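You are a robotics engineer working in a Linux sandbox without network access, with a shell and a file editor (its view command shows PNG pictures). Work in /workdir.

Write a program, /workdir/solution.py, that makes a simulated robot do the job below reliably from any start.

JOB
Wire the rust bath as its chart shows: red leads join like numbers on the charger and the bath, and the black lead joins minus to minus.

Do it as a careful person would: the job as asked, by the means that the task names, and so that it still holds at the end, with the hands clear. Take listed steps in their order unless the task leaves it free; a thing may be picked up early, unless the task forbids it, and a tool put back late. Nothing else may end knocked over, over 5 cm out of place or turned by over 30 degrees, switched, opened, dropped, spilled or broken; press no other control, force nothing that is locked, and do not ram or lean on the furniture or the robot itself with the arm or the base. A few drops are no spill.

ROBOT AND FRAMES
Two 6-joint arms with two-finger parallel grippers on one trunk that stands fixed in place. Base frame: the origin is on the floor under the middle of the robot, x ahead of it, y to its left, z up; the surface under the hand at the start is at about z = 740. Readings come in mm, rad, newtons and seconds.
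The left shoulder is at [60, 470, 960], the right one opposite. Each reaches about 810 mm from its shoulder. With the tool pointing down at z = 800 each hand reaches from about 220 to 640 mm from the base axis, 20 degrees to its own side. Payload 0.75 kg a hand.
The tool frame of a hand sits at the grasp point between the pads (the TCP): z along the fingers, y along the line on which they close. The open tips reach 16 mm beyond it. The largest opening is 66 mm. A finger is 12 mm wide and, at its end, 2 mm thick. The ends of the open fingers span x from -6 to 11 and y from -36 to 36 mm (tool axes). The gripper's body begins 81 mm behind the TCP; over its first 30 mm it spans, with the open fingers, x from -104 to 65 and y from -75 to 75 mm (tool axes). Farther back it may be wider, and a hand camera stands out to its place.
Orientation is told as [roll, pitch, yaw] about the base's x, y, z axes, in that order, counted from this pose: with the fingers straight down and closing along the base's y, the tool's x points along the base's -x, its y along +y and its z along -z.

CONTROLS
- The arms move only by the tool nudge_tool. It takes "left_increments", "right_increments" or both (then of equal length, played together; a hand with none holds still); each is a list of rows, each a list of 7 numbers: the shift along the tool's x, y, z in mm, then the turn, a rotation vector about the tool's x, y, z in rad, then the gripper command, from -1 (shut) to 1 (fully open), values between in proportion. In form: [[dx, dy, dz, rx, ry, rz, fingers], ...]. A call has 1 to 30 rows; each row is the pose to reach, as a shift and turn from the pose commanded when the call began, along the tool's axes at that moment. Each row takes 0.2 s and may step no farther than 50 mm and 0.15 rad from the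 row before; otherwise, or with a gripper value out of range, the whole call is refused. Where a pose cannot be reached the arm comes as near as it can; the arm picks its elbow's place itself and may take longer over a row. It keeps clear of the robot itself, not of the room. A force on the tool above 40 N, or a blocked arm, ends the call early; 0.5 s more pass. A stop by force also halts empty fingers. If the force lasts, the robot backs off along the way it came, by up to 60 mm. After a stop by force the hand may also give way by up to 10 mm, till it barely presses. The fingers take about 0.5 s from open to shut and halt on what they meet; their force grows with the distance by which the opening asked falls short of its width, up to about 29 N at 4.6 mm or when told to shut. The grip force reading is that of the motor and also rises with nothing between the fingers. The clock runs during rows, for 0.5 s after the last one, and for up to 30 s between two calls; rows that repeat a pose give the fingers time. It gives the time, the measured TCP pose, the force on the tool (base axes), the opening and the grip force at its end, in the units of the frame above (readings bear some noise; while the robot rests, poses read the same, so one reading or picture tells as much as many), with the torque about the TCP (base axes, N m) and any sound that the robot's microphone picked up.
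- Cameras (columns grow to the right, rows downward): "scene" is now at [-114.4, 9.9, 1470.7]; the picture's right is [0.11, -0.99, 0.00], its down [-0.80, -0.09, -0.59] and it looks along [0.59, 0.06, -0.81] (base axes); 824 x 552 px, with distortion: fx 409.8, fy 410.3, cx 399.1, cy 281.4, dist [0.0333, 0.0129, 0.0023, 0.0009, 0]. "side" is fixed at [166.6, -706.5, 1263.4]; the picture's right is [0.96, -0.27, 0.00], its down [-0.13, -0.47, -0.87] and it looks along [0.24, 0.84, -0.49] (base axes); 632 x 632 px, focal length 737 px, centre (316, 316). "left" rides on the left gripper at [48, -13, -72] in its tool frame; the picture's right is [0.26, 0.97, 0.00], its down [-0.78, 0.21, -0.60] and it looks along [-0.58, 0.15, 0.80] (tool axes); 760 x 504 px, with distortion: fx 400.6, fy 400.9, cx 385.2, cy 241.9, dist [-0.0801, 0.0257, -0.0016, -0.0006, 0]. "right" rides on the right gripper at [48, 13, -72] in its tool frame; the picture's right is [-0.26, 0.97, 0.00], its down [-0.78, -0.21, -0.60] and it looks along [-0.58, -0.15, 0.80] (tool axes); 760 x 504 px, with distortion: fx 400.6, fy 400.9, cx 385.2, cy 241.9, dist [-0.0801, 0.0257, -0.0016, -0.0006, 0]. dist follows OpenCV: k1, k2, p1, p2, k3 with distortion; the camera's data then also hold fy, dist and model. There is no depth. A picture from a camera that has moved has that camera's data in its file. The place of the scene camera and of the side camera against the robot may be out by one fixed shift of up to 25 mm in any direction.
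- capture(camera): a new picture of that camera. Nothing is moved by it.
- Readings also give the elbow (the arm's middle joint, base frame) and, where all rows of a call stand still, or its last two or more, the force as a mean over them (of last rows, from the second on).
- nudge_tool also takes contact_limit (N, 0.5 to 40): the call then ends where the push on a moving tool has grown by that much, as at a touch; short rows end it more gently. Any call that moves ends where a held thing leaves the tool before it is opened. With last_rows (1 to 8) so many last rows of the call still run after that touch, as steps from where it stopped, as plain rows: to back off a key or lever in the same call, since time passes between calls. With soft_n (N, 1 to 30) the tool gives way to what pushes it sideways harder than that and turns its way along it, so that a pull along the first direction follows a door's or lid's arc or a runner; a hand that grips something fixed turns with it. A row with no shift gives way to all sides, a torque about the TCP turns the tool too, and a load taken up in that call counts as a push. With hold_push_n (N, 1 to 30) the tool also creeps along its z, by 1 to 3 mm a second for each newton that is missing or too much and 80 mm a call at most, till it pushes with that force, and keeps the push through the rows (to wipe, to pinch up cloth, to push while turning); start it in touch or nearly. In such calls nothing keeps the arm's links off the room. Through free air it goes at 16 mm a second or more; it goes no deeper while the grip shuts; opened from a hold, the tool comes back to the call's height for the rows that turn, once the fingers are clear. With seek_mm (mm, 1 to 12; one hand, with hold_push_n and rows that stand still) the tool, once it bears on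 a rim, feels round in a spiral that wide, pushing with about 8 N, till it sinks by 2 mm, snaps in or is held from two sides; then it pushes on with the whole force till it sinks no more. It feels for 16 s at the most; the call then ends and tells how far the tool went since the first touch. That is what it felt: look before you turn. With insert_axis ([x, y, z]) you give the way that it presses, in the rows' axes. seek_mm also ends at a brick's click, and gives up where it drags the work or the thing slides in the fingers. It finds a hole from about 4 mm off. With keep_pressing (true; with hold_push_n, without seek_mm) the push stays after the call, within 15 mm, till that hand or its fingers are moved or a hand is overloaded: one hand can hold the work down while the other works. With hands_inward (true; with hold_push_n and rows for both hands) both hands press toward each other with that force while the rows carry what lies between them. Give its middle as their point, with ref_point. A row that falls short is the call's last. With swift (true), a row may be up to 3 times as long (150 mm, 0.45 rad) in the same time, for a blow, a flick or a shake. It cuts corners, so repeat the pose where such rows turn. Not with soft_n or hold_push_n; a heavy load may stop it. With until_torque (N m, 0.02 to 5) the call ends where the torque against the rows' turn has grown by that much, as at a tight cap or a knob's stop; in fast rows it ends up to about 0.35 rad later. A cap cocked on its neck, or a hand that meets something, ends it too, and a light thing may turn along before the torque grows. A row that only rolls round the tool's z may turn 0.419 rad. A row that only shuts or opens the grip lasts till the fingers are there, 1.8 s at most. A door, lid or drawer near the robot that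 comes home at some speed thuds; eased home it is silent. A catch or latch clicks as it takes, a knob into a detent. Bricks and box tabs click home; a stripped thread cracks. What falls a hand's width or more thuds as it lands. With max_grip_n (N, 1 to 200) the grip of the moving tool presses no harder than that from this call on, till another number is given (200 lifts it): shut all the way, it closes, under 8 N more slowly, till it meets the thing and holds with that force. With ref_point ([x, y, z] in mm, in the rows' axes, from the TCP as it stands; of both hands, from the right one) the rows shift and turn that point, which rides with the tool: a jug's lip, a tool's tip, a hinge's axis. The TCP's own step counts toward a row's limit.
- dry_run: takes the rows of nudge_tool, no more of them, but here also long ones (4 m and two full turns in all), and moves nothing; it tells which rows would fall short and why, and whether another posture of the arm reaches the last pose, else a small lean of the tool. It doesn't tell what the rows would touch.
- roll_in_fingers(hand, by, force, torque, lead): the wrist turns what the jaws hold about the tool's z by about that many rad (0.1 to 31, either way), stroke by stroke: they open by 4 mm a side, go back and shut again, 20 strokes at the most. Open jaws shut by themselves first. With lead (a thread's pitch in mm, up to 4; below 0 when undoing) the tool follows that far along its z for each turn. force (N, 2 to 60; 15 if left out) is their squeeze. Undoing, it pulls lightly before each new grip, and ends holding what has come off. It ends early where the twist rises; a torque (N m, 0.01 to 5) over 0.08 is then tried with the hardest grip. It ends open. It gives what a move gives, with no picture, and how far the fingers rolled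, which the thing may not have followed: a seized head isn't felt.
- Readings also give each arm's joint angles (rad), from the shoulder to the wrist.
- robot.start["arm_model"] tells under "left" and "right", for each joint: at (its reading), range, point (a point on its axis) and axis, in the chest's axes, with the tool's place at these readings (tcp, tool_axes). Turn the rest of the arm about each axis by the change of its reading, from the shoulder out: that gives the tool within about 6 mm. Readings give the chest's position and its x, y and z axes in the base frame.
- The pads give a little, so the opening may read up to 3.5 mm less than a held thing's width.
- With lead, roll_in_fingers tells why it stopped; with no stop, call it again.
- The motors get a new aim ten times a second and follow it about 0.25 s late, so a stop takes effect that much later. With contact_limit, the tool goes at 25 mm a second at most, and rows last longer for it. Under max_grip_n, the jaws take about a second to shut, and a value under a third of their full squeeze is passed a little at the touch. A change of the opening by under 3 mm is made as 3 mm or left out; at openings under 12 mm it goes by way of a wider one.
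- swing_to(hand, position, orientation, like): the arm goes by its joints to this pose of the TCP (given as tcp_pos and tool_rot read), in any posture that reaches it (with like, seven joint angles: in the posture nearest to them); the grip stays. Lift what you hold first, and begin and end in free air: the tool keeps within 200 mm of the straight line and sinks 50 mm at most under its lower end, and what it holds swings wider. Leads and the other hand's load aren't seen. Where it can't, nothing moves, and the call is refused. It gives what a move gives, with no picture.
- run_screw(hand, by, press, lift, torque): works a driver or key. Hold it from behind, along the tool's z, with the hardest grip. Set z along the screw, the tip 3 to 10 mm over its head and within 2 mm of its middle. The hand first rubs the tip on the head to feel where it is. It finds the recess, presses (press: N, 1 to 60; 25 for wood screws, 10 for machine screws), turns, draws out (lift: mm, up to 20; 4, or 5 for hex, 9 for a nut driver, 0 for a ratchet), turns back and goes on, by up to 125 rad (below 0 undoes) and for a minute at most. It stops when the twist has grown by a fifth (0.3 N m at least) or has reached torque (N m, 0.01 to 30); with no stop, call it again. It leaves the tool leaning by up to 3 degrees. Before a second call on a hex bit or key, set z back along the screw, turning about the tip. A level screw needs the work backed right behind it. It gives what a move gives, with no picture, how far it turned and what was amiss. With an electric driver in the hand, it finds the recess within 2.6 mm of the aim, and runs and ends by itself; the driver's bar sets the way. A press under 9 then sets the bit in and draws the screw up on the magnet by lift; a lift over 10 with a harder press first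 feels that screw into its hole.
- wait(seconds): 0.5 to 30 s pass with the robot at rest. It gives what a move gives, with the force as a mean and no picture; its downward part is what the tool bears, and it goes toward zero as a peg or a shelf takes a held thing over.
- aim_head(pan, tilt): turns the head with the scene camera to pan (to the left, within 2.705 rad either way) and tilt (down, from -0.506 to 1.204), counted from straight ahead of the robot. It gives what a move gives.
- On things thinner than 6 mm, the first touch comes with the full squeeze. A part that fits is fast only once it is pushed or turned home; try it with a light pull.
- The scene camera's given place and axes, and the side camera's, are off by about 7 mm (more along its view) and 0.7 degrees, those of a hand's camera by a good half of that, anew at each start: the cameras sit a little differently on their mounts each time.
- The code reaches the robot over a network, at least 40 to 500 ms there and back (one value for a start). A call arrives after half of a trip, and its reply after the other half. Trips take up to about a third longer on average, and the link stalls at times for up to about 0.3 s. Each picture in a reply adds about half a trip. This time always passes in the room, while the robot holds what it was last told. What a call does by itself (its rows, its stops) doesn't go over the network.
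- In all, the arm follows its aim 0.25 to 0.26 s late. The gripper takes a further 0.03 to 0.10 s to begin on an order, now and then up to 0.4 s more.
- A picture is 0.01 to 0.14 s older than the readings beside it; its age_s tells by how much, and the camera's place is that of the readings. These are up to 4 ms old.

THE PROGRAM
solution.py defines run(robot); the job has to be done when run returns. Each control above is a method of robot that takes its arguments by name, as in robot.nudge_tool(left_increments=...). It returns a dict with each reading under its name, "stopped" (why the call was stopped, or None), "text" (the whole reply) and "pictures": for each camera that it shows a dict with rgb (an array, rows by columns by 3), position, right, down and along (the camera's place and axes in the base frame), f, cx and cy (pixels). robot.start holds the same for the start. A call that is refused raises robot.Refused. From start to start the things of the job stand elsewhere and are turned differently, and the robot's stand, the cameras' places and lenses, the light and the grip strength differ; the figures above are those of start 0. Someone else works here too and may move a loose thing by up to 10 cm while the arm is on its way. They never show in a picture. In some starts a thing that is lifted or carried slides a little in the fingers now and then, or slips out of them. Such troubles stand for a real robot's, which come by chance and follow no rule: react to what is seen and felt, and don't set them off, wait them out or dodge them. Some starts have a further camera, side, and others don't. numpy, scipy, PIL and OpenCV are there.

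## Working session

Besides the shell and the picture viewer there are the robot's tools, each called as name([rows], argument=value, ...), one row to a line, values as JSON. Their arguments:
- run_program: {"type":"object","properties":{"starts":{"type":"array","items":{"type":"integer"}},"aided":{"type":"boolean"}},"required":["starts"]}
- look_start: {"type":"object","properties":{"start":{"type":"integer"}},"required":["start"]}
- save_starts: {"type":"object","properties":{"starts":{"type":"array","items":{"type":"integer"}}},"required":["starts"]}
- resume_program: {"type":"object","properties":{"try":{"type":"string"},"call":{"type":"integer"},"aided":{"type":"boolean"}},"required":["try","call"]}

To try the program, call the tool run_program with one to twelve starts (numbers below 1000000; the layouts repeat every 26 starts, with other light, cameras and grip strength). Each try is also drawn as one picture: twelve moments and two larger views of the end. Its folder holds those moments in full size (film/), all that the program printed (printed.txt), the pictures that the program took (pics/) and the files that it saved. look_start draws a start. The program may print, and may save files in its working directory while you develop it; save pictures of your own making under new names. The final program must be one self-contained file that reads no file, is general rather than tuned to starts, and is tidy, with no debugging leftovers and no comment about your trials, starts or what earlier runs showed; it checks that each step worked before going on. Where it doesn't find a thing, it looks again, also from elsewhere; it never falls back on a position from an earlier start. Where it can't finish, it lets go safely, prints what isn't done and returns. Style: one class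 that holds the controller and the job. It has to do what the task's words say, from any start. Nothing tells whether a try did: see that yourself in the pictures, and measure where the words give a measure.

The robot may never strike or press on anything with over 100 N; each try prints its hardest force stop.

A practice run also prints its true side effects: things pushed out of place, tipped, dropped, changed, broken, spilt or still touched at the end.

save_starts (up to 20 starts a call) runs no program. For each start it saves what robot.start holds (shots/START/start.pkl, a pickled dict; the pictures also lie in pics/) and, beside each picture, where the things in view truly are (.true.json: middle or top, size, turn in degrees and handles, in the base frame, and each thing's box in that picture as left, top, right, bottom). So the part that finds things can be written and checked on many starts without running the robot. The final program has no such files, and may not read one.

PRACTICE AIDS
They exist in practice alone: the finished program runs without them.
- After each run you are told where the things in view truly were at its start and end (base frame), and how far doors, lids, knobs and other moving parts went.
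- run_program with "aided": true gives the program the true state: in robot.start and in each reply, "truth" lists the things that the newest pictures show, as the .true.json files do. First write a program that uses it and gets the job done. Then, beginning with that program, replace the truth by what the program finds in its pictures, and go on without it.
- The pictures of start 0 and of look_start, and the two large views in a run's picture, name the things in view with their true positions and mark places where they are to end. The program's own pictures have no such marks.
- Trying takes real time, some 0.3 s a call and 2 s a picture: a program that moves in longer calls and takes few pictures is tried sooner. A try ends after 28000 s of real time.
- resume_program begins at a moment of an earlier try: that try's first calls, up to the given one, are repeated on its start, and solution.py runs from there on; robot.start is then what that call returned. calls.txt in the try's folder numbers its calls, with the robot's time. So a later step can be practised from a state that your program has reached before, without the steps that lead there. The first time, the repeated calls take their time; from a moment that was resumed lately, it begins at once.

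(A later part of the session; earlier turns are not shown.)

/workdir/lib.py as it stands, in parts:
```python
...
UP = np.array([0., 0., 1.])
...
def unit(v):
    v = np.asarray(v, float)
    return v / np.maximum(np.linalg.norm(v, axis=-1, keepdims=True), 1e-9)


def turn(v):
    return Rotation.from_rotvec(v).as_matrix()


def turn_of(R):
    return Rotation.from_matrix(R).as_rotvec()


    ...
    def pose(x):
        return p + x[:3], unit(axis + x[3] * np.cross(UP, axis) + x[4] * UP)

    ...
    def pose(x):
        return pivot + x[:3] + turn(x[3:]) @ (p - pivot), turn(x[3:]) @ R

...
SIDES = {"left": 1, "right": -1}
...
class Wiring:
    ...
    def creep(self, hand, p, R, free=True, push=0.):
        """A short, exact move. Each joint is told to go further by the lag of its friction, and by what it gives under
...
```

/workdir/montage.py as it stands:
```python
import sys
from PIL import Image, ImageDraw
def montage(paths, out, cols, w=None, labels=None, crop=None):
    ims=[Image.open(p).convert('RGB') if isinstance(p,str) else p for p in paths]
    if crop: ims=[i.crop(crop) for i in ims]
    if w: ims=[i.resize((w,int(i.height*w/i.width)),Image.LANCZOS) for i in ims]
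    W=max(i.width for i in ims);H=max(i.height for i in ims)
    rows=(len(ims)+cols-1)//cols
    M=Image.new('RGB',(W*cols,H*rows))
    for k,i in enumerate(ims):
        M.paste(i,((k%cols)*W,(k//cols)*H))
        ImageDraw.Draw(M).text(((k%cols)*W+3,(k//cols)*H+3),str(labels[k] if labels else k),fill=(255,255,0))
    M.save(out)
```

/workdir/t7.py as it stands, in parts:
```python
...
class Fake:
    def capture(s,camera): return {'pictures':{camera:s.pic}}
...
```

```bash
cd /workdir && cat runs/017_start0/log.txt | cut -c1-200 | sed -n 1,140p
```

```text
wire 2
 survey
    #1 t2 l 8 m[ 300.  430. 1030.] -> [ 300.6  426.3 1030.1] F [ 2. -1.  2.] w 66.1  
    #2 t4 r 7 m[ 300. -430. 1030.] -> [ 301.6 -426.9 1029. ] F [3. 0. 2.] w 66.1  
    #4 pic scene 
    dev charger [509.  159.1 819.8] [-0.   0.2  4.8] d [-11.  109.1  -0.2] score 0.78 [25, 25, 24, 24, 18]
    dev bath [ 509.9 -101.2  846.2] [-0.1 -0.1 -0. ] d [ -10.1 -151.2    0.2] score 0.86 [28, 30, 29, 30, 30]
    plugs R[ 342 -247  747]96/99 R[ 215 -244  747]98/96 K[ 312 -268  747]90/99 R[ 266 -216  747]92/97 R[ 396 -209  747]91/97 R[340 283 747]86/94 K[304 262 747]82/93 R[221 286 747]88/85 R[257 313 747]7
 next_step 2
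  = (plugR[ 396. -209.],charger)
 shift plugR[ 396. -209.] left
  take right plugR[ 396. -209.] False
     #5 t14 r 14 m[ 368.9 -227.3  908.7] -> [ 368.2 -232.2  912.6] F [-3. -3.  0.] w 66.1  
     #6 t15 r 3 m[ 392.5 -208.8  848.7] -> [ 390.7 -207.2  848.2] F [-3. -3.  1.] w 66.1  
   spot right plugR[ 396. -209.]
      #7 pic right true [406.0, -204.0, 747.0] tilt 90 yaw 176.0
      plugs R[ 406 -205  743]100/100
    = ([ 405.7 -204.7  742.6],[-0.1 -1.   0. ])
     #8 t18 r 6 c[ 401.9 -204.4  793.8] -> [ 398.  -205.2  793.5] F [-2. -3.  1.] w 23.8  
     #9 t19 r 2 c[ 401.9 -204.4  793.8] -> [ 401.8 -204.5  793.9] F [-2. -2.  0.] w 23.8  
     #10 pic right true [406.0, -204.0, 747.0] tilt 90 yaw 176.0
     plugs R[ 407 -206  745]38/94
     #11 t20 r 3 c[ 403.2 -206.1  773.5] -> [ 402.5 -206.1  773.8] F [-0.  0.  2.] w 23.8  
     #12 pic right true [406.0, -204.0, 747.0] tilt 90 yaw 176.0
     plugs R[ 408 -207  746]93/87
   lower right [ 404.2 -206.5  757.2] R[ 85. -19.   0.] 6
      #13 t22 r 2 c[ 404.2 -206.5  767.2] -> [ 402.8 -207.7  765.8] F [-1. -1.  2.] w 23.8  
      #14 t23 r 2 c[ 404.2 -206.5  764.7] -> [ 404.5 -207.2  764.6] F [-1. -0.  1.] w 23.8  
      #15 t24 r 2 c[ 404.2 -206.5  762.2] -> [ 404.4 -207.3  762.4] F [-1. -1.  2.] w 23.8  
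      #16 t25 r 2 c[ 404.2 -206.5  759.7] -> [ 404.6 -206.4  760.3] F [-0. -1.  3.] w 23.8  
      #17 t26 r 2 c[ 404.2 -206.5  757.2] -> [ 404.8 -206.1  759.7] F [-7. -4.  9.] w 24.5  
    = 2.50
     #18 t27 r 3  -> [ 405.3 -205.8  759.3] F [-2.  0.  7.] w 13.6  
     #19 t29 r 4 m[ 405.3 -205.8  849.3] -> [ 401.  -210.2  828.1] F [ 0.  0. -3.] w 13.6  
     #20 pic right true [405.0, -210.0, 817.0] tilt 92 yaw 38.0
     held False 0.12 0.06 [ 0.8 -0.5  6.6] slant 90.1
     held True 0.87 0.76 [-0.2 -0.3 13.7] slant 89.5
   mount [(array([0., 0., 0.]), 0.0), (array([ 6.1,  0. , -7. ]), np.float64(0.83))] offset [array([0., 0., 0.]), array([11.7,  2.1, -0. ])]
  lay [ 295.  -157.5  747.5] [-0.1 -1.   0. ] 0
     #21 t30 r 4 m[ 306.7 -155.4  845. ] -> [ 310.1 -156.9  846.6] F [-1. -1. -3.] w 13.6  
     #22 t32 r 6 c[ 306.7 -155.4  780. ] -> [ 307.  -155.5  797.1] F [1. 1. 1.] w 13.6  
     #23 t34 r 3 c[ 306.7 -155.4  780. ] -> [ 305.3 -156.9  780. ] F [-2. -4.  1.] w 13.6  
   lower right [ 306.7 -155.4  755. ] R[84.  0.  0.] 12
      #24 t35 r 2 c[ 306.7 -155.4  771. ] -> [ 306.8 -155.7  770.5] F [-2. -3.  1.] w 13.6  
      #25 t36 r 2 c[ 306.7 -155.4  768.5] -> [ 306.7 -154.1  769.1] F [-2. -3.  1.] w 13.6  
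      #26 t37 r 2 c[ 306.7 -155.4  766. ] -> [ 306.5 -154.7  765.5] F [1. 1. 0.] w 13.6  
      #27 t38 r 2 c[ 306.7 -155.4  763.5] -> [ 306.5 -155.1  762.7] F [-0.  1.  1.] w 13.6  
      #28 t39 r 2 c[ 306.7 -155.4  761. ] -> [ 306.1 -155.5  761.6] F [-1. -0.  9.] w 13.6  
      #29 t40 r 2 c[ 306.7 -155.4  758.5] -> [ 306.3 -155.4  761.6] F [-4. -3. 17.] w 13.6  
    = 6.60
     #30 t41 r 3  -> [ 307.  -154.7  758.1] F [1. 0. 1.] w 29.7  
     #31 t43 r 7 c[ 307.  -154.7  818.1] -> [ 304.  -159.6  816.8] F [-1. -0. -3.] w 29.7  
 survey
    #32 t44 r 3 m[ 304.  -159.6  920. ] -> [ 304.6 -160.3  919.6] F [-0.  0. -2.] w 29.7  
    #33 t48 r 13 m[ 300. -430. 1030.] -> [ 297.9 -429.3 1027.9] F [ 1.  1. -3.] w 65.5  
    #34 pic scene 
    dev charger [509.3 159.2 819.5] [-0.   0.2  0.1] d [ 0.3  0.1 -0.3] score 0.78 [24, 25, 25, 24, 18]
    dev bath [ 509.7 -101.2  846.4] [-0.1 -0.1 -0. ] d [-0.1  0.1  0.2] score 0.87 [28, 30, 30, 30, 30]
    plugs R[ 215 -245  747]99/97 R[ 342 -247  747]93/99 R[ 295 -163  747]92/98 K[ 312 -268  747]91/99 R[ 266 -216  747]95/96 R[416 324 747]83/95 R[340 283 747]85/94 K[305 262 747]86/92 R[257 313 747]7
 next_step 2
  = (plugR[ 295. -163.],bath)
 take right plugR[ 295. -163.] True
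    #35 t53 r 14 m[ 288.8 -174.3  902.7] -> [ 296.1 -177.   911.2] F [-2. -4.  0.] w 65.5  
    #36 t54 r 3 m[ 307.2 -150.6  842.7] -> [ 308.  -152.5  845.3] F [-3. -5.  1.] w 65.5  
  spot right plugR[ 295. -163.]
     #37 pic right true [304.0, -157.0, 748.0] tilt 88 yaw -55.0
     plugs R[ 299 -156  746]100/100 R[ 269 -210  747]100/98 R[ 346 -244  742]99/96 K[ 315 -266  741]64/82 R[ 217 -236  750]35/77
   = ([ 299.2 -155.8  746.3],[-0.1 -1.  -0. ])
    #38 t57 r 5 c[ 300.4 -145.8  791.7] -> [ 297.9 -146.2  791.5] F [1. 1. 1.] w 30.4  
    #39 t58 r 2 c[ 300.4 -145.8  791.7] -> [ 298.6 -148.   790.2] F [-1. -1.  1.] w 30.4  
    #40 t59 r 2 c[ 300.4 -145.8  791.7] -> [ 300.  -147.8  789.8] F [-4. -4.  1.] w 30.4  
    #41 t60 r 2 c[ 300.4 -145.8  791.7] -> [ 300.3 -147.3  789.6] F [ 0.  0. -1.] w 30.4  
    #42 pic right true [304.0, -157.0, 748.0] tilt 88 yaw -55.0
    plugs R[ 301 -157  747]100/100
    #43 t61 r 3 c[ 302.2 -147.   769.6] -> [ 303.5 -144.7  773. ] F [-0. -1.  1.] w 30.4  
    #44 t62 r 2 c[ 302.2 -147.   769.6] -> [ 301.5 -148.1  769.4] F [0. 1. 1.] w 30.4  
    #45 pic right true [304.0, -157.0, 748.0] tilt 88 yaw -55.0
    plugs R[ 302 -157  747]100/95
  lower right [ 302.9 -147.1  752.5] R[83.  0. 39.] 6
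     #46 t64 r 2 c[ 302.9 -147.1  762.4] -> [ 304.  -146.9  761.6] F [-0. -1.  1.] w 30.4  
     #47 t65 r 2 c[ 302.9 -147.1  759.9] -> [ 301.8 -146.6  759.5] F [0. 0. 2.] w 30.4  
     #48 t66 r 2 c[ 302.9 -147.1  757.4] -> [ 302.2 -147.6  757.4] F [-3. -4.  2.] w 30.4  
     #49 t67 r 2 c[ 302.9 -147.1  754.9] -> [ 302.7 -148.4  756. ] F [-2. -4.  4.] w 30.8  
     #50 t68 r 2 c[ 302.9 -147.1  752.4] -> [ 302.8 -148.4  756. ] F [-4. -8.  8.] w 30.8  
   = 3.55
    #51 t69 r 3  -> [ 300.3 -147.5  755.5] F [-4. -4. 11.] w 13.6  
    #52 t71 r 4 m[ 300.3 -147.5  845.5] -> [ 299.2 -151.6  822.8] F [-0.  1. -2.] w 13.6  
    #53 pic right true [300.0, -160.0, 816.0] tilt 90 yaw 15.0
    held False 0.00 0.00 [ 3.4 -2.5 10.5] slant 50.7
    held True 1.00 1.00 [ 0.4 -0.4 12. ] slant 49.9
  mount [(array([0., 0., 0.]), 0.0), (array([ 5.8,  0.1, -6.6]), np.float64(0.96))] offset [array([0., 0., 0.]), array([ 7.1,  5.6, -0. ])]
 insert bath 2
    #54 t74 r 13 m[ 349.  -117.1  973.2] -> [ 348.6 -117.1  979.3] F [3. 4. 1.] w 13.6  
    #55 t76 r 5 m[465.3 -36.5 973.2] -> [461.3 -37.8 990.5] F [-5. -6. -2.] w 13.6  
    #56 pic right true [461.0, -34.0, 977.0] tilt 31 yaw -156.0
    held False 0.90 0.88 [ 0.4 -0.5 12. ] slant 49.9
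    dev bath [514.3 -93.7 846. ] [ 1.2  1.9 -0.4] d [-2.4  1.9 -0.3] score 0.80 [0, 30, 30, 6, 30]
    #57 t78 r 3 m[443.3 -38.6 923.6] -> [447.3 -39.8 903.2] F [ 3.  5. -1.] w 13.6  
    #58 t79 r 3 c[443.3 -38.6 923.6] -> [443.6 -39.1 923.2] F [ 4.  6. -1.] w 13.6  
    #59 pic right true [444.0, -31.0, 912.0] tilt 13 yaw -154.0
    held False 0.80 0.52 [ 0.6 -0.4 12.1] slant 49.9
    held True 0.79 0.53 [ 0.2 -0.4 11.8] slant 52.2
    dev bath [ 520.8 -100.7  846.7] [-0.5 -0.2 -1.3] d [ 1.2 -4.6 -2.3] score 0.77 [0, 30, 29, 0, 30]
    #60 t81 r 3 m[458.2 -31.3 895.8] -> [459.6 -29.5 921.8] F [0. 0. 2.] w 13.6  
    #61 t82 r 3 c[458.2 -31.3 895.8] -> [458.3 -31.  896.6] F [1. 0. 2.] w 13.6  
    #62 pic right true [459.0, -20.0, 886.0] tilt 1 yaw -155.0
    held False 0.87 0.90 [ 0.5 -0.4 12. ] slant 49.9
    dev bath [ 524.9 -101.5  846. ] [ 0.  -0.4 -0.3] d [ 3.  -3.2  0. ] score 0.65 [16, 26, 0, 0, 30]
    #63 t83 r 3 c[479.1 -25.2 892.2] -> [477.6 -26.3 890.3] F [-3. -3.  1.] w 13.6  
    #64 t84 r 2 c[479.1 -25.2 892.2] -> [479.8 -24.7 892.3] F [-4. -3.  0.] w 13.6  
  lower right [479.1 -25.2 884.2] R[ 20.   1. -49.] 3
     #65 t86 r 2 c[479.1 -25.2 891.2] -> [480.2 -25.6 891.7] F [ 2.  3. -0.] w 13.6  
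     #66 t87 r 3 c[479.1 -25.2 888.7] -> [477.4 -25.2 887. ] F [-0. -1.  2.] w 13.6  
     #67 t88 r 2 c[479.1 -25.2 883.7] -> [479.3 -25.  885.7] F [-1. -0.  0.] w 13.6  
     #68 t89 r 2 c[479.1 -25.2 881.2] -> [479.7 -23.6 883.7] F [-2. -3.  1.] w 13.6  
     #69 t90 r 2 c[479.1 -25.2 878.7] -> [479.7 -24.  883.1] F [2. 2. 8.] w 13.6  
   = -1.09
  sound bath 2
     #70 pic right true [480.0, -12.0, 873.0] tilt 1 yaw -155.0
     held False 0.86 0.70 [ 0.5 -0.4 12. ] slant 49.9
     held True 0.89 0.75 [ 0.3 -0.4 12.1] slant 50.9
     dev bath [ 525.4 -101.1  845.6] [-0.   0.  -0.1] d [ 0.5  0.1 -0. ] score 0.53 [0, 19, 0, 0, 27]
   = sounded [ 1.1 -0.1  9.7]
    #71 t92 r 3 c[479.7 -24.  892.1] -> [479.1 -25.4 883.1] F [-0.  1. -2.] w 13.6  
    #72 t93 r 3 c[479.3 -18.5 891.2] -> [479.  -18.6 892.6] F [-2. -3. -0.] w 13.6  
  lower right [479.3 -18.5 883.2] R[ 20.   1. -49.] 3
     #73 t94 r 2 c[479.3 -18.5 890.2] -> [479.1 -17.2 893.6] F [-0.  2.  1.] w 13.6  
     #74 t95 r 2 c[479.3 -18.5 887.7] -> [480.4 -18.6 892.8] F [0. 1. 2.] w 13.6  
     #75 t96 r 2 c[479.3 -18.5 885.2] -> [479.  -19.2 884.9] F [-2. -4.  1.] w 13.6  
     #76 t97 r 2 c[479.3 -18.5 882.7] -> [479.2 -18.4 883.8] F [-3. -2.  2.] w 13.6  
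     #77 t98 r 2 c[479.3 -18.5 880.2] -> [479.5 -18.6 881.6] F [-0. -0.  3.] w 13.6  
     #78 t99 r 2 c[479.3 -18.5 877.7] -> [479.6 -18.4 880.8] F [2. 2. 2.] w 13.6  
   = -2.40
  press 883.20
     #79 t101 r 4 c[479.6 -18.4 880.8] F5 -> [479.5 -18.4 878.6] F [5. 5. 6.] w 13.6  
     #80 t102 r 2 c[479.5 -18.4 878.6] F5 -> [479.6 -18.4 878.4] F [3. 4. 6.] w 13.6  
     #81 t103 r 3 c[479.6 -18.4 878.4] F8 -> [479.6 -18.7 876.8] F [3. 6. 7.] w 13.6  
     #82 t104 r 2 c[479.6 -18.4 876.8] F8 -> [479.7 -18.4 874.7] F [3. 5. 8.] w 13.6  
     #83 t105 r 2 c[479.6 -18.4 874.7] F8 -> [479.8 -18.7 873.7] F [ 2.  5. 10.] w 13.6  
     #84 t106 r 4 c[479.6 -18.4 873.7] F11 -> [479.5 -18.5 872.9] F [ 4.  4. 12.] w 13.6  
```

```bash
cd /workdir && grep -n -A22 " press " runs/017_start0/log.txt | cut -c1-170 | grep -v "^--" | grep -E "press|F[0-9]+ ->|= \(|pic" 
```

```text
134:  press 883.20
135-     #79 t101 r 4 c[479.6 -18.4 880.8] F5 -> [479.5 -18.4 878.6] F [5. 5. 6.] w 13.6  
136-     #80 t102 r 2 c[479.5 -18.4 878.6] F5 -> [479.6 -18.4 878.4] F [3. 4. 6.] w 13.6  
137-     #81 t103 r 3 c[479.6 -18.4 878.4] F8 -> [479.6 -18.7 876.8] F [3. 6. 7.] w 13.6  
138-     #82 t104 r 2 c[479.6 -18.4 876.8] F8 -> [479.7 -18.4 874.7] F [3. 5. 8.] w 13.6  
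139-     #83 t105 r 2 c[479.6 -18.4 874.7] F8 -> [479.8 -18.7 873.7] F [ 2.  5. 10.] w 13.6  
140-     #84 t106 r 4 c[479.6 -18.4 873.7] F11 -> [479.5 -18.5 872.9] F [ 4.  4. 12.] w 13.6  
141-     #85 t108 r 4 c[479.6 -18.4 872.9] F14 -> [479.5 -18.5 872.1] F [ 4.  6. 16.] w 13.6  
142-     #86 t109 r 4 c[479.6 -18.4 872.1] F17 -> [479.6 -18.5 872. ] F [ 6.  8. 19.] w 13.6  
143-     #87 t111 r 3 c[479.6 -18.4 872. ] F20 -> [479.6 -18.6 871.8] F [ 6.  6. 21.] w 13.6  
144-     #88 t112 r 3 c[479.6 -18.4 871.8] F23 -> [479.7 -18.7 871.6] F [ 8.  9. 24.] w 13.6  
145-     #89 t113 r 3 c[479.6 -18.4 871.6] F26 -> [479.7 -18.7 871.5] F [ 9. 10. 27.] w 13.6  
146-     #90 t114 r 3 c[479.6 -18.4 871.5] F29 -> [479.7 -18.8 871.3] F [ 9. 11. 28.] w 13.6  
148-   = (False,11.90)
149-    #92 pic right true [480.0, -7.0, 861.0] tilt 2 yaw -156.0
153-  = (False,11.90)
156-    #97 pic scene 
280:  press 862.19
281-     #169 t221 l 4 c[490.5 198.7 858.5] F5 -> [490.4 199.2 857.1] F [ 6. -3.  5.] w 13.6  
282-     #170 t222 l 3 c[490.5 198.7 857.1] F8 -> [489.9 199.1 853.6] F [ 9. -3.  5.] w 13.6  
283-     #171 t223 l 2 c[490.5 198.7 853.6] F8 -> [490.1 199.1 852.1] F [ 4. -2. 10.] w 13.6  
284-     #172 t224 l 3 c[490.5 198.7 852.1] F8 -> [490.1 199.  852. ] F [ 1.  1. 11.] w 13.6  
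285-     #173 t225 l 3 c[490.5 198.7 852. ] F11 -> [490.2 199.  850.7] F [ 0.  1. 14.] w 13.6  
286-     #174 t227 l 3 c[490.5 198.7 850.7] F14 -> [490.1 199.  848.9] F [ 3.  0. 15.] w 13.6  
287-     #175 t228 l 2 c[490.5 198.7 848.9] F14 -> [490.4 199.1 848.3] F [ 2.  0. 16.] w 13.6  
288-     #176 t229 l 3 c[490.5 198.7 848.3] F17 -> [490.5 198.9 846.3] F [ 3.  0. 16.] w 13.6  ['heard: snap']
290-   = (True,15.89)
291-    #178 pic left true [500.0, 205.0, 831.0] tilt 2 yaw -106.0
295-  = (True,15.89)
299-    #183 pic scene 
370:  press 864.09
371-     #222 t285 l 4 c[500.2 122.6 866.2] F5 -> [500.1 122.7 863.6] F [-0. -1.  8.] w 13.6  
372-     #223 t286 l 2 c[500.1 122.7 863.6] F5 -> [500.1 122.7 863.6] F [-1. -1.  9.] w 13.6  
373-     #224 t288 l 3 c[500.1 122.7 863.6] F8 -> [500.1 122.6 863.5] F [-2.  2. 15.] w 13.6  
374-     #225 t289 l 3 c[500.1 122.6 863.5] F11 -> [500.1 122.7 863.4] F [-2. -1. 17.] w 13.6  
376-   = (False,0.69)
378-     #227 pic left true [507.0, 127.0, 847.0] tilt 5 yaw 4.0
392:  press 863.75
393-     #235 t300 l 4 c[501.2 123.6 864.3] F5 -> [501.8 125.2 861.7] F [ 5. -4.  6.] w 13.6  
394-     #236 t301 l 2 c[501.8 125.2 861.7] F5 -> [501.8 125.1 861.7] F [ 3. -2.  6.] w 13.6  
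395-     #237 t302 l 3 c[501.8 125.1 861.7] F8 -> [502.1 125.1 858.7] F [ 6. -5.  5.] w 13.6  
396-     #238 t303 l 2 c[501.8 125.1 858.7] F8 -> [501.9 124.9 857. ] F [ 4. -4.  5.] w 13.6  
397-     #239 t304 l 2 c[501.8 125.1 857. ] F8 -> [502.1 125.  856. ] F [ 2. -3.  8.] w 13.6  
398-     #240 t305 l 3 c[501.8 125.1 856. ] F11 -> [502.1 124.8 855.7] F [-0. -1. 16.] w 13.6  
399-     #241 t307 l 3 c[501.8 125.1 855.7] F14 -> [502.  124.8 855.7] F [ 3. -3. 17.] w 13.6  
400-     #242 t308 l 3 c[501.8 125.1 855.7] F17 -> [502.  125.  855.5] F [ 2. -3. 20.] w 13.6  
401-     #243 t309 l 3 c[501.8 125.1 855.5] F20 -> [499.8 124.9 850.5] F [ 8. -7. 16.] w 13.6  
402-     #244 t310 l 3 c[501.8 125.1 850.5] F20 -> [499.7 124.9 849.1] F [ 5. -5. 19.] w 13.6  
403-     #245 t312 l 3 c[501.8 125.1 849.1] F23 -> [499.8 124.8 847.6] F [ 1. -4. 22.] w 13.6  ['heard: snap']
405-   = (True,16.15)
406-    #247 pic left true [507.0, 130.0, 833.0] tilt 1 yaw 4.0
410-  = (True,16.15)
413-    #252 pic scene 
540:  press 883.39
541-     #325 t415 r 3 c[ 474.6 -187.9  883. ] F5 -> [ 474.  -188.9  879.8] F [2. 3. 3.] w 13.6  
542-     #326 t416 r 2 c[ 474.  -188.9  879.8] F5 -> [ 474.1 -188.9  878.6] F [1. 2. 4.] w 13.6  
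543-     #327 t417 r 3 c[ 474.1 -188.9  878.6] F8 -> [ 473.5 -189.4  876.3] F [5. 2. 7.] w 13.6  
544-     #328 t418 r 2 c[ 474.1 -188.9  876.3] F8 -> [ 473.3 -189.1  874.3] F [4. 2. 8.] w 13.6  
545-     #329 t420 r 2 c[ 474.1 -188.9  874.3] F8 -> [ 473.5 -189.   874.1] F [-3. -3. 13.] w 13.6  
546-     #330 t421 r 3 c[ 474.1 -188.9  874.1] F11 -> [ 473.8 -189.1  873.4] F [ 0.  0. 14.] w 13.6  
547-     #331 t422 r 3 c[ 474.1 -188.9  873.4] F14 -> [ 473.8 -189.2  872.9] F [ 2.  2. 16.] w 13.6  
548-     #332 t423 r 3 c[ 474.1 -188.9  872.9] F17 -> [ 473.9 -189.2  872.1] F [ 3.  3. 19.] w 13.6  
549-     #333 t424 r 3 c[ 474.1 -188.9  872.1] F20 -> [ 474.  -189.5  871.6] F [ 4.  2. 22.] w 13.6  
550-     #334 t426 r 3 c[ 474.1 -188.9  871.6] F23 -> [ 473.9 -189.6  871.3] F [ 5.  2. 22.] w 13.6  
551-     #335 t427 r 3 c[ 474.1 -188.9  871.3] F26 -> [ 473.9 -189.6  871.2] F [ 8.  4. 26.] w 13.6  
552-     #336 t428 r 3 c[ 474.1 -188.9  871.2] F29 -> [ 473.9 -189.5  870.4] F [ 9.  4. 29.] w 13.6  
554-   = (False,12.99)
555-    #338 pic right true [479.0, -179.0, 860.0] tilt 2 yaw -123.0
559-  = (False,12.99)
562-   #343 pic scene 
```

```bash
cd /workdir && cat ov.py; ls runs/017_start0 runs/017_start0/pics | head -80 | tr '\n' ' '; sed -n 147,156p runs/017_start0/log.txt | cut -c1-170;  sed -n 404,413p runs/017_start0/log.txt | cut -c1-170
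```

```text
import sys,glob
from montage import *
d=glob.glob('runs/'+sys.argv[1]+'*')[0]; n=[int(a) for a in sys.argv[2].split(',')]
box=eval(sys.argv[3]) if len(sys.argv)>3 else (130,0,630,330); cols=int(sys.argv[4]) if len(sys.argv)>4 else min(len(n),3)
montage([d+'/o%03d.jpg'%k for k in n],'v/a.png',cols,crop=box,labels=n,w=int(sys.argv[5]) if len(sys.argv)>5 else None)
runs/017_start0: calls.txt film film.png log.txt o000.jpg o004.jpg o007.jpg o010.jpg o012.jpg o020.jpg o034.jpg o037.jpg o042.jpg o045.jpg o053.jpg o056.jpg o059.jpg o062.jpg o070.jpg o092.jpg o097.jpg o100.jpg o103.jpg o105.jpg o113.jpg o127.jpg o130.jpg o133.jpg o135.jpg o143.jpg o147.jpg o150.jpg o153.jpg o160.jpg o178.jpg o183.jpg o186.jpg o188.jpg o192.jpg o200.jpg o203.jpg o205.jpg o208.jpg o214.jpg o227.jpg o247.jpg o252.jpg o255.jpg o258.jpg o260.jpg o268.jpg o282.jpg o285.jpg o287.jpg o290.jpg o298.jpg o301.jpg o305.jpg o308.jpg o316.jpg o338.jpg o343.jpg pics printed.txt solution.py  runs/017_start0/pics: 000_left.json 000_left.png 000_right.json 000_right.png 000_scene.json 000_scene.png 000_side.json 000_side.png 005_scene.json 005_scene.png 009_right.json 009_right.png      #91 t116 r 7 c[479.7 -18.8 871.3] -> [479.6 -18.6 871.3] F [2. 2. 5.] w 13.6  
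   = (False,11.90)
    #92 pic right true [480.0, -7.0, 861.0] tilt 2 yaw -156.0
    #93 t118 r 3  -> [479.6 -19.4 870.6] F [ 0. -0.  1.] w 25.5  
    #94 t120 r 6 c[438.  -36.6 886.6] -> [437.9 -38.2 880.4] F [ 3.  4. -2.] w 25.5  
    #95 t121 r 3 m[414.9 -46.1 960.6] -> [413.8 -46.4 961.3] F [ 2.  3. -0.] w 25.5  
  = (False,11.90)
 survey
    #96 t124 r 10 m[ 300. -430. 1030.] -> [ 299.4 -431.9 1029. ] F [ 2.  1. -1.] w 65.5  
    #97 pic scene 
     #246 t313 l 5 c[499.8 124.8 847.6] -> [499.9 124.8 847.6] F [-4.  1.  6.] w 13.6  
   = (True,16.15)
    #247 pic left true [507.0, 130.0, 833.0] tilt 1 yaw 4.0
    #248 t316 l 3  -> [499.7 124.9 847.7] F [ 2.  1. -1.] w 25.5  
    #249 t318 l 6 c[454.9 121.  863.7] -> [456.3 125.2 861.6] F [ 3. -3. -2.] w 25.5  
    #250 t319 l 3 m[430.  118.9 937.7] -> [429.  121.8 932. ] F [-0.  1. -2.] w 25.5  
  = (True,16.15)
 survey
    #251 t321 l 8 m[ 300.  430. 1030.] -> [ 297.2  429.3 1029. ] F [-0.  0. -2.] w 65.5  
    #252 pic scene 
```

```bash
cd /workdir && python3 ov.py 017_start0 92,178,247,338 "(230,40,530,300)" 2 700
```

```text
(no output)
```

View /workdir/v/a.png

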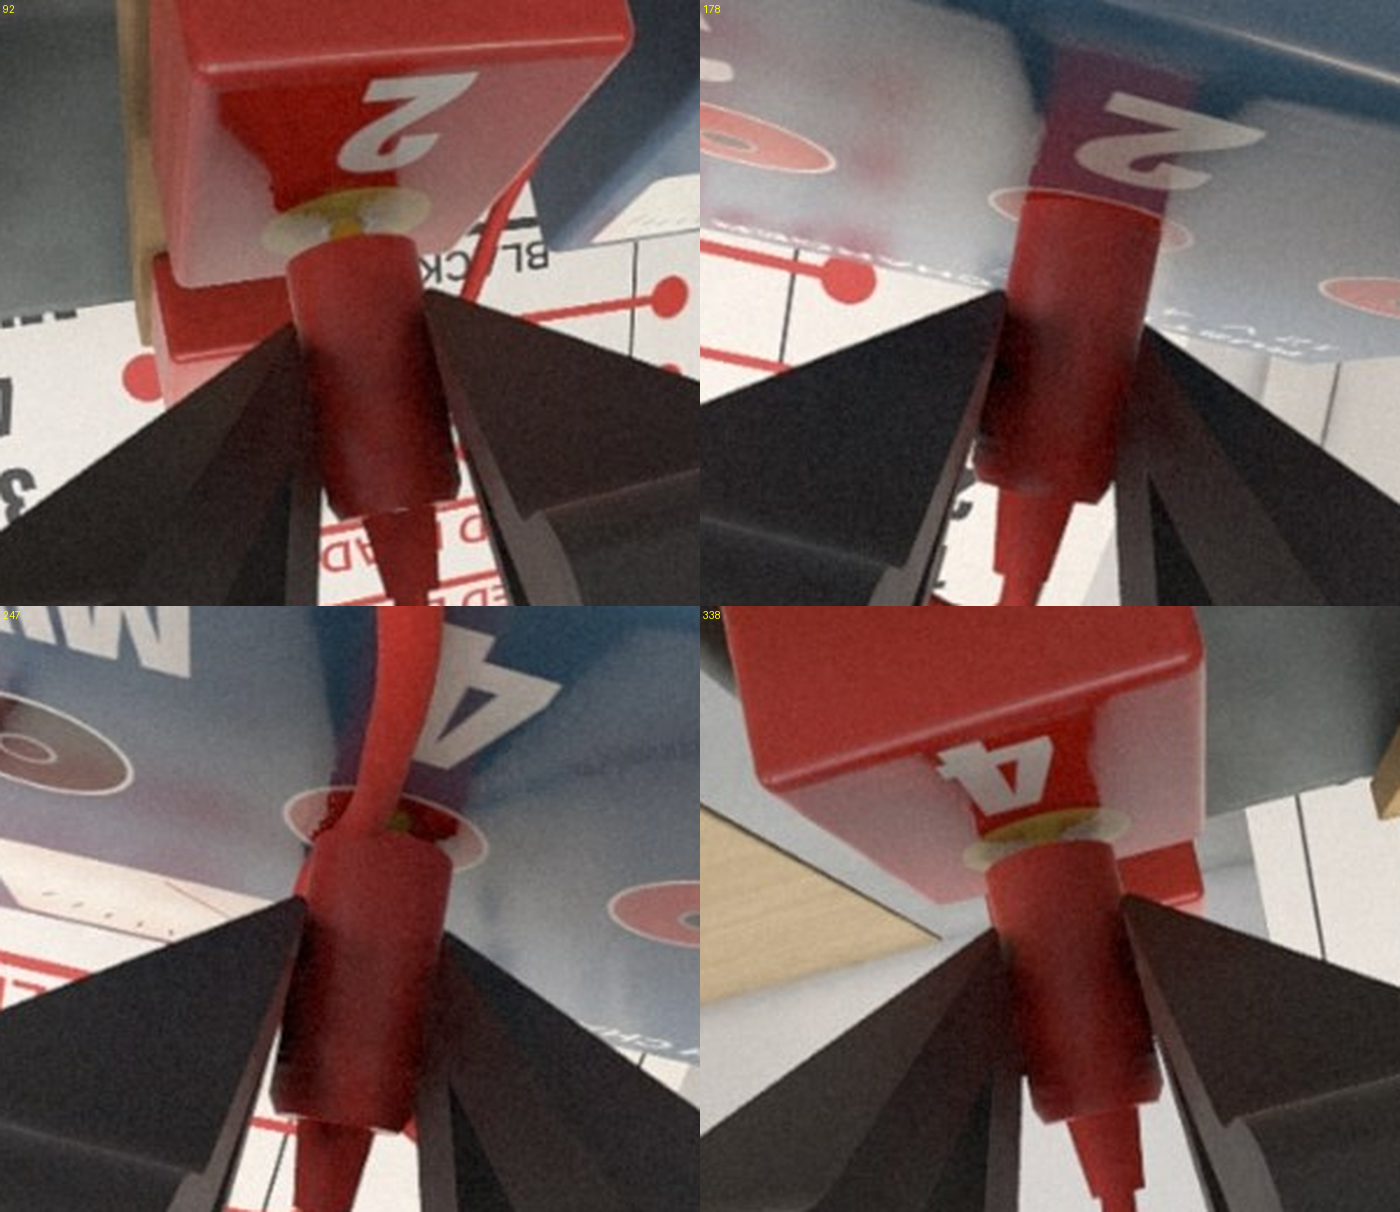

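```bash
cd /workdir && sed -n 76,96p runs/017_start0/calls.txt | cut -c1-150; cat base.py | head -60; cat e11.py | head -70
```

```text
76 96.9 s nudge_tool
77 98.0 s nudge_tool
78 99.2 s nudge_tool
79 100.7 s nudge_tool
80 101.7 s nudge_tool
81 102.9 s nudge_tool
82 104.0 s nudge_tool
83 105.0 s nudge_tool
84 106.5 s nudge_tool
85 107.9 s nudge_tool
86 109.3 s nudge_tool
87 110.6 s nudge_tool
88 112.0 s nudge_tool
89 113.2 s nudge_tool
90 114.5 s nudge_tool
91 116.5 s nudge_tool
92 116.6 s capture
93 118.2 s nudge_tool
94 120.0 s nudge_tool
95 121.3 s nudge_tool
96 124.0 s nudge_tool
import time, pickle
import numpy as np
from scipy.spatial.transform import Rotation as Rot
R0=np.diag([-1.,1.,-1.])
def rv(v): return Rot.from_rotvec(v).as_matrix()
def lg(R): return Rot.from_matrix(R).as_rotvec()
def rot_of(rpy): return Rot.from_euler('xyz',rpy).as_matrix()@R0
def rpy_of(R): return Rot.from_matrix(R@R0).as_euler('xyz')
def unit(v): v=np.asarray(v,float); return v/np.linalg.norm(v)
def frame(z,x):
    z=unit(z); x=unit(np.asarray(x,float)-z*np.dot(x,z)); return np.stack([x,np.cross(z,x),z],1)
class B:
    def __init__(s,robot):
        s.r=robot; s.last=robot.start; s.g={'left':1.,'right':1.}
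    def pose(s,h): return np.array(s.last[h+'_tcp_pos']),rot_of(s.last[h+'_tool_rot'])
    def call(s,name,**k):
        t=time.time(); r=getattr(s.r,name)(**k)
        if 'left_tcp_pos' in r: s.last=r
        return r
    def rows(s,h,p,R,step=30,rstep=0.12,hold=2,g=None):
        p0,Rm=s.pose(h)
        d=Rm.T@(np.asarray(p)-p0); w=lg(Rm.T@R)
        n=int(max(1,np.ceil(np.linalg.norm(d)/step),np.ceil(np.linalg.norm(w)/rstep)))
        if g is not None: s.g[h]=g
        return [[*map(float,d*min(1,(i+1)/n)),*map(float,w*min(1,(i+1)/n)),s.g[h]] for i in range(n+hold)]
    def move(s,h,p,R,step=30,rstep=0.12,hold=0,g=None,**k):
        rows=s.rows(h,p,R,step,rstep,hold,g)
        r=s.call('nudge_tool',**{h+'_increments':rows[:30]},**k)
        q,Q=s.pose(h)
        print('mv',h,'t',r['time_s'],'err',np.round(q-p,1),np.round(np.degrees(lg(Q@R.T)),1),'F',r[h+'_force'],'w',r[h+'_grip_width'],r[h+'_grip_force'],'stop',r['stopped'],list(r.get('pictures',{})))
        return r
    def shot(s,c):
        r=s.r.capture(camera=c)
        if 'truth' in r: s.truth=r['truth']
        return r
    def near(s,p,d=60):
        for t in s.truth:
            if 'plug' in t['name'] and np.linalg.norm(np.array(t['centre'])-p)<d: print('   truth',t)
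    def plug(s,h):
        s.shot(h); p=s.pose(h)[0]
        t=min([t for t in s.truth if 'plug' in t['name']],key=lambda t:np.linalg.norm(np.array(t['centre'])-p))
        print('   plug',t['centre'],'tilt',t['tilt'],'yaw',t['yaw'],'tcp',p)
        return np.array(t['centre'])
    def rep(s,h,r):
        print('  ',r['time_s'],r[h+'_tcp_pos'],r[h+'_tool_rot'],'F',r[h+'_force'],'w',r[h+'_grip_width'],'stop:',r['stopped'])
        for l in r['text'].split('\n'):
            if not l.startswith(('left','right','time','chest','head')): print('     |',l)
    def both(s,T,hold=2,g=None,step=35):
        rows={h:s.rows(h,*T[h],step=step,rstep=0.13,hold=0,g=g) for h in T}
        n=min(30-hold,max(len(r) for r in rows.values()))
        k={}
        for h,r in rows.items():
            e=np.array(r[-1][:6])*min(1,n/len(r))
            k[h+'_increments']=[[*map(float,e*min(1,(i+1)/n)),s.g[h]] for i in range(n+hold)]
        s.call('nudge_tool',**k)
        print({h:np.round(s.pose(h)[0]-T[h][0]).tolist() for h in T},s.last['stopped'])
J6=[0,1,3,4,5,6]
HALF=np.radians([.32,1.4,.68,.1,.4,.1])/2
STIFF=np.array([150,230,260,57,87,10.])*1000
def run(robot):
    b=B(robot); h=min(('left','right'),key=lambda h:robot.start[h+'_grip_width']); b.g[h]=-1.
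    p0,Q0=b.pose(h); S=dict(lag=np.zeros(6))
    def jac():
        m=robot.start['arm_model'][h]; at=np.array(m['at']); q=b.last[h+'_joint angles']; R=np.eye(3); t=np.zeros(3); ax=[];pt=[]
        for i in J6:
            a=R@np.array(m['axis'][i]); p=R@np.array(m['point'][i])+t; ax.append(a); pt.append(p)
            T=rv(a*(q[i]-at[i])); R=T@R; t=T@(t-p)+p
        tcp=R@np.array(m['tcp'])+t
        return np.stack([np.r_[np.cross(a,tcp-p),a] for a,p in zip(ax,pt)],1)
    def show(tag,r):
        p,R=b.pose(h)
        print(tag,'d',(p-p0).round(1),'rot',np.degrees(lg(R@Q0.T)).round(1),'F',np.round(r[h+'_force']),'SNAP'*('snap' in r['text']),(r['stopped'] or '')[:50])
    def go(tag,rows,**k):
        r=b.call('nudge_tool',**{h+'_increments':[[*map(float,x),-1.] for x in rows]},**k)
        if tag: show(tag,r)
        return r
    def fine(tag,p,R,F=0,n=3,free=True):
        q,Q=b.pose(h); J=jac(); dq=np.linalg.solve(J,np.r_[p-q,lg(R@Q.T)])
        want=np.where(np.abs(dq)>np.radians(.03),np.sign(dq)*HALF,np.clip(S['lag'],-HALF,HALF))
        if F: want=np.sign(np.linalg.solve(J,[0,0,-1,0,0,0]))*HALF+J.T@np.r_[0,0,-F,np.cross(Q@[23.6,0,32],[0,0,-F])]/STIFF
        rows=[]
        for k in np.arange(n+1)/n:
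            t=J@(k*dq+(want-S['lag'])*(k if F else 1)); rows.append(np.r_[Q.T@t[:3],Q.T@t[3:]])
        r=go(tag,rows); q2,Q2=b.pose(h); mv=np.linalg.solve(J,np.r_[q2-q,lg(Q2@Q.T)])
        S['lag']=want+dq-mv
        if free and not F: S['lag']=np.where(np.abs(mv)>np.radians(.15),np.sign(mv)*HALF,np.clip(S['lag'],-HALF,HALF))
        return r
    up=np.array([0,0,1.])
    def dn(): return b.pose(h)[1].T@-up
    ax=lambda: list(map(float,dn()))
    fine(None,p0+up*14,Q0); fine(None,p0+up*6,Q0)
    for i in range(4):
        fine('hover',p0-up*2+OFF,Q0)
        if np.linalg.norm((b.pose(h)[0]-p0-OFF)[:2])<.6: break
    fine('down',p0-up*12+OFF,Q0,free=False)
    b.plug(h)
    if V==1:
        for f in (10,18,26):
            r=go('push%d'%f,[np.zeros(6)]*12,hold_push_n=f,soft_n=1,insert_axis=ax())
            if 'snap' in r['text']: break
    if V==3:
        p1,Q1=b.pose(h)
        for f in (4,7,10,13,16,19,22,25,28):
            r=fine('ff%d'%f,np.r_[p1[:2],b.pose(h)[0][2]],Q1,F=f)
            if 'snap' in r['text']: break
    b.plug(h)
```

```bash
cd /workdir && for s in 6 20 3; do echo "=== $s"; grep -n -E "^ *(insert|press|take|shift|sound|!!|= \((True|False))" runs/017_start$s/log.txt | cut -c1-120; done; grep -A16 " press " runs/017_start6/log.txt | cut -c1-150 | grep -E "press|F[0-9]+ ->|= \(|pic"
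```

```text
=== 6
11: shift plugR[ 443. -304.] left
12:  take right plugR[ 443. -304.] False
62: take right plugR[ 413. -166.] True
90: insert bath 2
119:  sound bath 2
134:  press 886.14
148:   = (False,12.04)
153:  = (False,12.04)
162: shift plugR[451. 233.] left
163:  take left plugR[451. 233.] False
219: take left plugR[427. 242.] True
245: insert charger 2
261:  !! the left hand does not see the charger
262: !! the left hand does not see the charger
=== 20
11: shift plugR[ 513. -124.] left
12:  take right plugR[ 513. -124.] False
68: take left plugR[414. -82.] True
94: insert charger 2
101:  !! the left arm fell short
102: !! the left arm fell short
=== 3
11: shift plugR[ 454. -185.] left
12:  take right plugR[ 454. -185.] False
64: shift plugR[ 420. -192.] left
65:  take right plugR[ 420. -192.] False
118: take left plugR[ 331. -151.] True
147: insert charger 2
149:  !! the left arm fell short
150: !! the left arm fell short
  press 886.14
     #79 t96 r 4 c[508.5 -40.  885.6] F5 -> [506.6 -39.8 882.2] F [3. 5. 4.] w 13.6  
     #80 t97 r 2 c[506.6 -39.8 882.2] F5 -> [506.6 -39.9 882. ] F [4. 5. 4.] w 13.6  
     #81 t98 r 3 c[506.6 -39.9 882. ] F8 -> [506.4 -40.3 879.3] F [4. 6. 7.] w 13.6  
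     #82 t99 r 2 c[506.6 -39.9 879.3] F8 -> [506.4 -40.3 876.8] F [1. 4. 9.] w 13.4  
     #83 t100 r 2 c[506.6 -39.9 876.8] F8 -> [506.4 -40.2 876.3] F [-1.  1. 11.] w 13.4  
     #84 t101 r 3 c[506.6 -39.9 876.3] F11 -> [506.3 -40.3 875.9] F [ 0.  2. 14.] w 13.4  
     #85 t102 r 3 c[506.6 -39.9 875.9] F14 -> [506.4 -40.3 875.6] F [ 2.  3. 16.] w 13.4  
     #86 t104 r 3 c[506.6 -39.9 875.6] F17 -> [506.4 -40.5 875.4] F [ 2.  5. 18.] w 13.4  
     #87 t105 r 3 c[506.6 -39.9 875.4] F20 -> [506.2 -40.7 875. ] F [ 6.  7. 22.] w 13.4  
     #88 t106 r 3 c[506.6 -39.9 875. ] F23 -> [506.1 -40.7 874.6] F [ 7.  7. 26.] w 13.4  
     #89 t107 r 3 c[506.6 -39.9 874.6] F26 -> [506.2 -40.8 874.5] F [ 7.  8. 28.] w 13.4  
     #90 t108 r 3 c[506.6 -39.9 874.5] F29 -> [506.4 -41.  874.1] F [ 8.  8. 31.] w 13.4  
   = (False,12.04)
    #92 pic right true [507.0, -33.0, 861.0] tilt 2 yaw 67.0
```

```bash
cd /workdir && cat > x0.py <<'EOF'
np.set_printoptions(precision=1, suppress=True, linewidth=250)
class X(Wiring):
    def __init__(s, robot):
        s.robot=robot; s.last=robot.start
        s.shoulder={h: np.array([60,470.*SIDES[h],960]) for h in SIDES}
        s.h=h=min(SIDES,key=lambda h:robot.start[h+'_grip_width'])
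        s.grip={k: 0. if k==h else 66. for k in SIDES}; s.lag={k: np.zeros(6) for k in SIDES}
        a=np.radians(50); s.held=Bag(hand=h,p=np.array([1.,0,10]),axis=np.array([np.sin(a),0,np.cos(a)]),plug=Bag())
        s.p0,s.R0=s.pose(h)
    def show(s,tag):
        p,R=s.pose(s.h); r=s.last
        print(tag,(p-s.p0).round(1),'rot',np.degrees(turn_of(R@s.R0.T)).round(1),'F',np.round(r[s.h+'_force']),'T',np.round(r[s.h+'_wrist_torque'],2),'SNAP'*('snap' in r['text']),(r['stopped'] or '')[:50])
        return 'snap' in r['text']
    def truth(s):
        T=s.robot.capture(camera=s.h)['truth']; p=s.pose(s.h)[0]
        t=min([t for t in T if 'plug' in t['name']],key=lambda t:np.linalg.norm(t['centre']-p)); print('  true',t['centre'],t['tilt'],t['yaw'])
    def raw(s,rows,**k):
        s.last=s.robot.nudge_tool(**{s.h+'_increments':[[*map(float,r),-1.] for r in rows]},**k)
    def down(s): return list(map(float,s.pose(s.h)[1].T@-UP))
EOF
cat > x1.py <<'EOF'
def run(robot):
    s=X(robot); h=s.h
    if V==0:
        for f in (15,22,28):
            s.raw([np.zeros(6)]*15,hold_push_n=f,insert_axis=s.down())
            if s.show('hp%d'%f): break
    if V==1:
        p,R=s.pose(h); pivot=p+R@(s.held.p+22*s.held.axis); fw=unit(R[:,2]*[1,1,0]); lf=np.cross(UP,fw)
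        for f in (10,20): s.creep(h,np.r_[p[:2],s.pose(h)[0][2]],R,free=False,push=f); s.show('f%d'%f)
        for a,b in ((2,0),(-2,0),(0,2),(0,-2),(4,0),(-4,0),(0,4),(0,-4),(0,0)):
            T=turn(np.radians(a*fw+b*lf)); q=pivot+T@(p-pivot); z=(s.pose(h)[0]+s.pose(h)[1]@(s.held.p+22*s.held.axis))[2]-pivot[2]
            s.creep(h,q+z*UP,T@R,free=False,push=22)
            if s.show('w%d,%d'%(a,b)): break
    if V==2:
        p,R=s.pose(h); pivot=p+R@(s.held.p+22*s.held.axis)
        for f in (10,20): s.creep(h,np.r_[p[:2],s.pose(h)[0][2]],R,free=False,push=f); s.show('f%d'%f)
        for a in (4,-4,8,-8,0):
            T=turn(np.radians(a*UP)); q=pivot+T@(p-pivot); z=(s.pose(h)[0]+s.pose(h)[1]@(s.held.p+22*s.held.axis))[2]-pivot[2]
            s.creep(h,q+z*UP,T@R,free=False,push=22)
            if s.show('tw%d'%a): break
    s.truth()
EOF
xb(){ (cat lib.py x0.py $1; echo "$2") > solution.py; }; xb x1.py V=0; cat > xb.sh <<'EOF'
#!/bin/bash
cd /workdir; (cat lib.py x0.py $1; shift; for a in "$@"; do echo "$a"; done) > solution.py
EOF
chmod +x xb.sh
```

```text
(no output)
```

resume_program(try="017_start0", call=91, aided=true)

```text
start 0: the program ran to its end; ended at 128 s after 4 calls; force stops 0; side effects: rb lead3 b is still touched; picture: runs/018_start0/film.png
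truly, at the start (base frame, mm): red lead middle [229.0, 30.0, 743.0]; red banana plug middle [233.0, 299.0, 747.0], turned 178.0 degrees; red banana plug middle [225.0, -239.0, 747.0], turned 177.0 degrees; red lead middle [272.0, 58.0, 743.0]; red banana plug middle [269.0, 327.0, 747.0], turned 179.0 degrees; red banana plug middle [276.0, -211.0, 747.0], turned 179.0 degrees; red lead middle [352.0, 27.0, 743.0]; red banana plug middle [352.0, 296.0, 747.0], turned -180.0 degrees; red banana plug middle [352.0, -242.0, 747.0], turned 180.0 degrees; red lead middle [417.0, 65.0, 743.0]; red banana plug middle [427.0, 333.0, 747.0], turned 176.0 degrees; red banana plug middle [406.0, -204.0, 747.0], turned 176.0 degrees; black lead middle [319.0, 6.0, 743.0]; black banana plug middle [316.0, 275.0, 747.0], turned 179.0 degrees; black banana plug middle [322.0, -263.0, 747.0], turned 179.0 degrees; grey rust bath middle [516.0, -92.0, 793.0], turned -90.0 degrees
truly, at the end (base frame, mm): red lead middle [229.0, 30.0, 743.0]; red banana plug middle [233.0, 299.0, 747.0], turned 178.0 degrees; red banana plug middle [225.0, -239.0, 747.0], turned 177.0 degrees; red lead middle [272.0, 58.0, 743.0]; red banana plug middle [269.0, 327.0, 747.0], turned 179.0 degrees; red banana plug middle [276.0, -211.0, 747.0], turned 179.0 degrees; red lead middle [352.0, 27.0, 743.0]; red banana plug middle [352.0, 296.0, 747.0], turned -180.0 degrees; red banana plug middle [352.0, -242.0, 747.0], turned -180.0 degrees; red lead middle [492.0, 83.0, 800.0]; red banana plug middle [444.0, 284.0, 748.0], turned 173.0 degrees; red banana plug middle [487.0, -1.0, 857.0], turned -155.0 degrees; black lead middle [319.0, 6.0, 743.0]; black banana plug middle [316.0, 275.0,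 747.0], turned -179.0 degrees; black banana plug middle [322.0, -263.0, 747.0], turned -179.0 degrees; grey rust bath middle [520.0, -88.0, 793.0], turned -92.0 degrees
hp15 [ 2.2  1.3 -0.7] rot [ 0.7 -1.5 -0.3] F [-9. -8. 16.] T [-0.3  0.  -0.1]  
hp22 [ 5.6  3.3 -1.2] rot [ 1.7 -2.8 -0.3] F [-14. -13.  24.] T [-0.4  0.  -0.1]  
hp28 [ 8.9  5.9 -5.5] rot [ 2.8 -4.  -0. ] F [-7. -8. 28.] T [-0.2 -0.3 -0.2] SNAP 
  true [487.0, -1.0, 857.0] 2 -155.0
```

```bash
cd /workdir && ./xb.sh x1.py V=1
```

```text
(no output)
```

resume_program(try="017_start0", call=91, aided=true)

```text
start 0: the program ran to its end; ended at 123 s after 4 calls; force stops 0; side effects: rb lead3 b is still touched; picture: runs/019_start0/film.png
truly, at the start (base frame, mm): red lead middle [229.0, 30.0, 743.0]; red banana plug middle [233.0, 299.0, 747.0], turned 178.0 degrees; red banana plug middle [225.0, -239.0, 747.0], turned 177.0 degrees; red lead middle [272.0, 58.0, 743.0]; red banana plug middle [269.0, 327.0, 747.0], turned 179.0 degrees; red banana plug middle [276.0, -211.0, 747.0], turned 179.0 degrees; red lead middle [352.0, 27.0, 743.0]; red banana plug middle [352.0, 296.0, 747.0], turned -180.0 degrees; red banana plug middle [352.0, -242.0, 747.0], turned 180.0 degrees; red lead middle [417.0, 65.0, 743.0]; red banana plug middle [427.0, 333.0, 747.0], turned 176.0 degrees; red banana plug middle [406.0, -204.0, 747.0], turned 176.0 degrees; black lead middle [319.0, 6.0, 743.0]; black banana plug middle [316.0, 275.0, 747.0], turned 179.0 degrees; black banana plug middle [322.0, -263.0, 747.0], turned 179.0 degrees; grey rust bath middle [516.0, -92.0, 793.0], turned -90.0 degrees
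truly, at the end (base frame, mm): red lead middle [229.0, 30.0, 743.0]; red banana plug middle [233.0, 299.0, 747.0], turned 178.0 degrees; red banana plug middle [225.0, -239.0, 747.0], turned 177.0 degrees; red lead middle [272.0, 58.0, 743.0]; red banana plug middle [269.0, 327.0, 747.0], turned 179.0 degrees; red banana plug middle [276.0, -211.0, 747.0], turned 179.0 degrees; red lead middle [352.0, 27.0, 743.0]; red banana plug middle [352.0, 296.0, 747.0], turned -180.0 degrees; red banana plug middle [352.0, -242.0, 747.0], turned -180.0 degrees; red lead middle [488.0, 81.0, 803.0]; red banana plug middle [443.0, 284.0, 748.0], turned 174.0 degrees; red banana plug middle [480.0, -7.0, 858.0], turned -155.0 degrees; black lead middle [319.0, 6.0, 743.0]; black banana plug middle [316.0, 275.0, 747.0], turned -179.0 degrees; black banana plug middle [322.0, -263.0, 747.0], turned -179.0 degrees; grey rust bath middle [516.0, -93.0, 793.0], turned -90.0 degrees
f10 [ 0.1  0.  -0.2] rot [-0.  -0.2 -0. ] F [ 1.  4. 18.] T [ 0.1 -0.1  0.1]  
f20 [ 0.1 -0.1 -0.3] rot [ 0.1 -0.2 -0.1] F [ 6.  6. 28.] T [ 0.1 -0.1  0. ]  
w2,0 [ 0.5 -0.8 -3.4] rot [0.9 0.4 0.1] F [ 5.  8. 32.] T [-0.1 -0.2 -0.1] SNAP 
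  true [480.0, -7.0, 858.0] 2 -155.0
```

```bash
cd /workdir && ./xb.sh x1.py V=2
```

```text
(no output)
```

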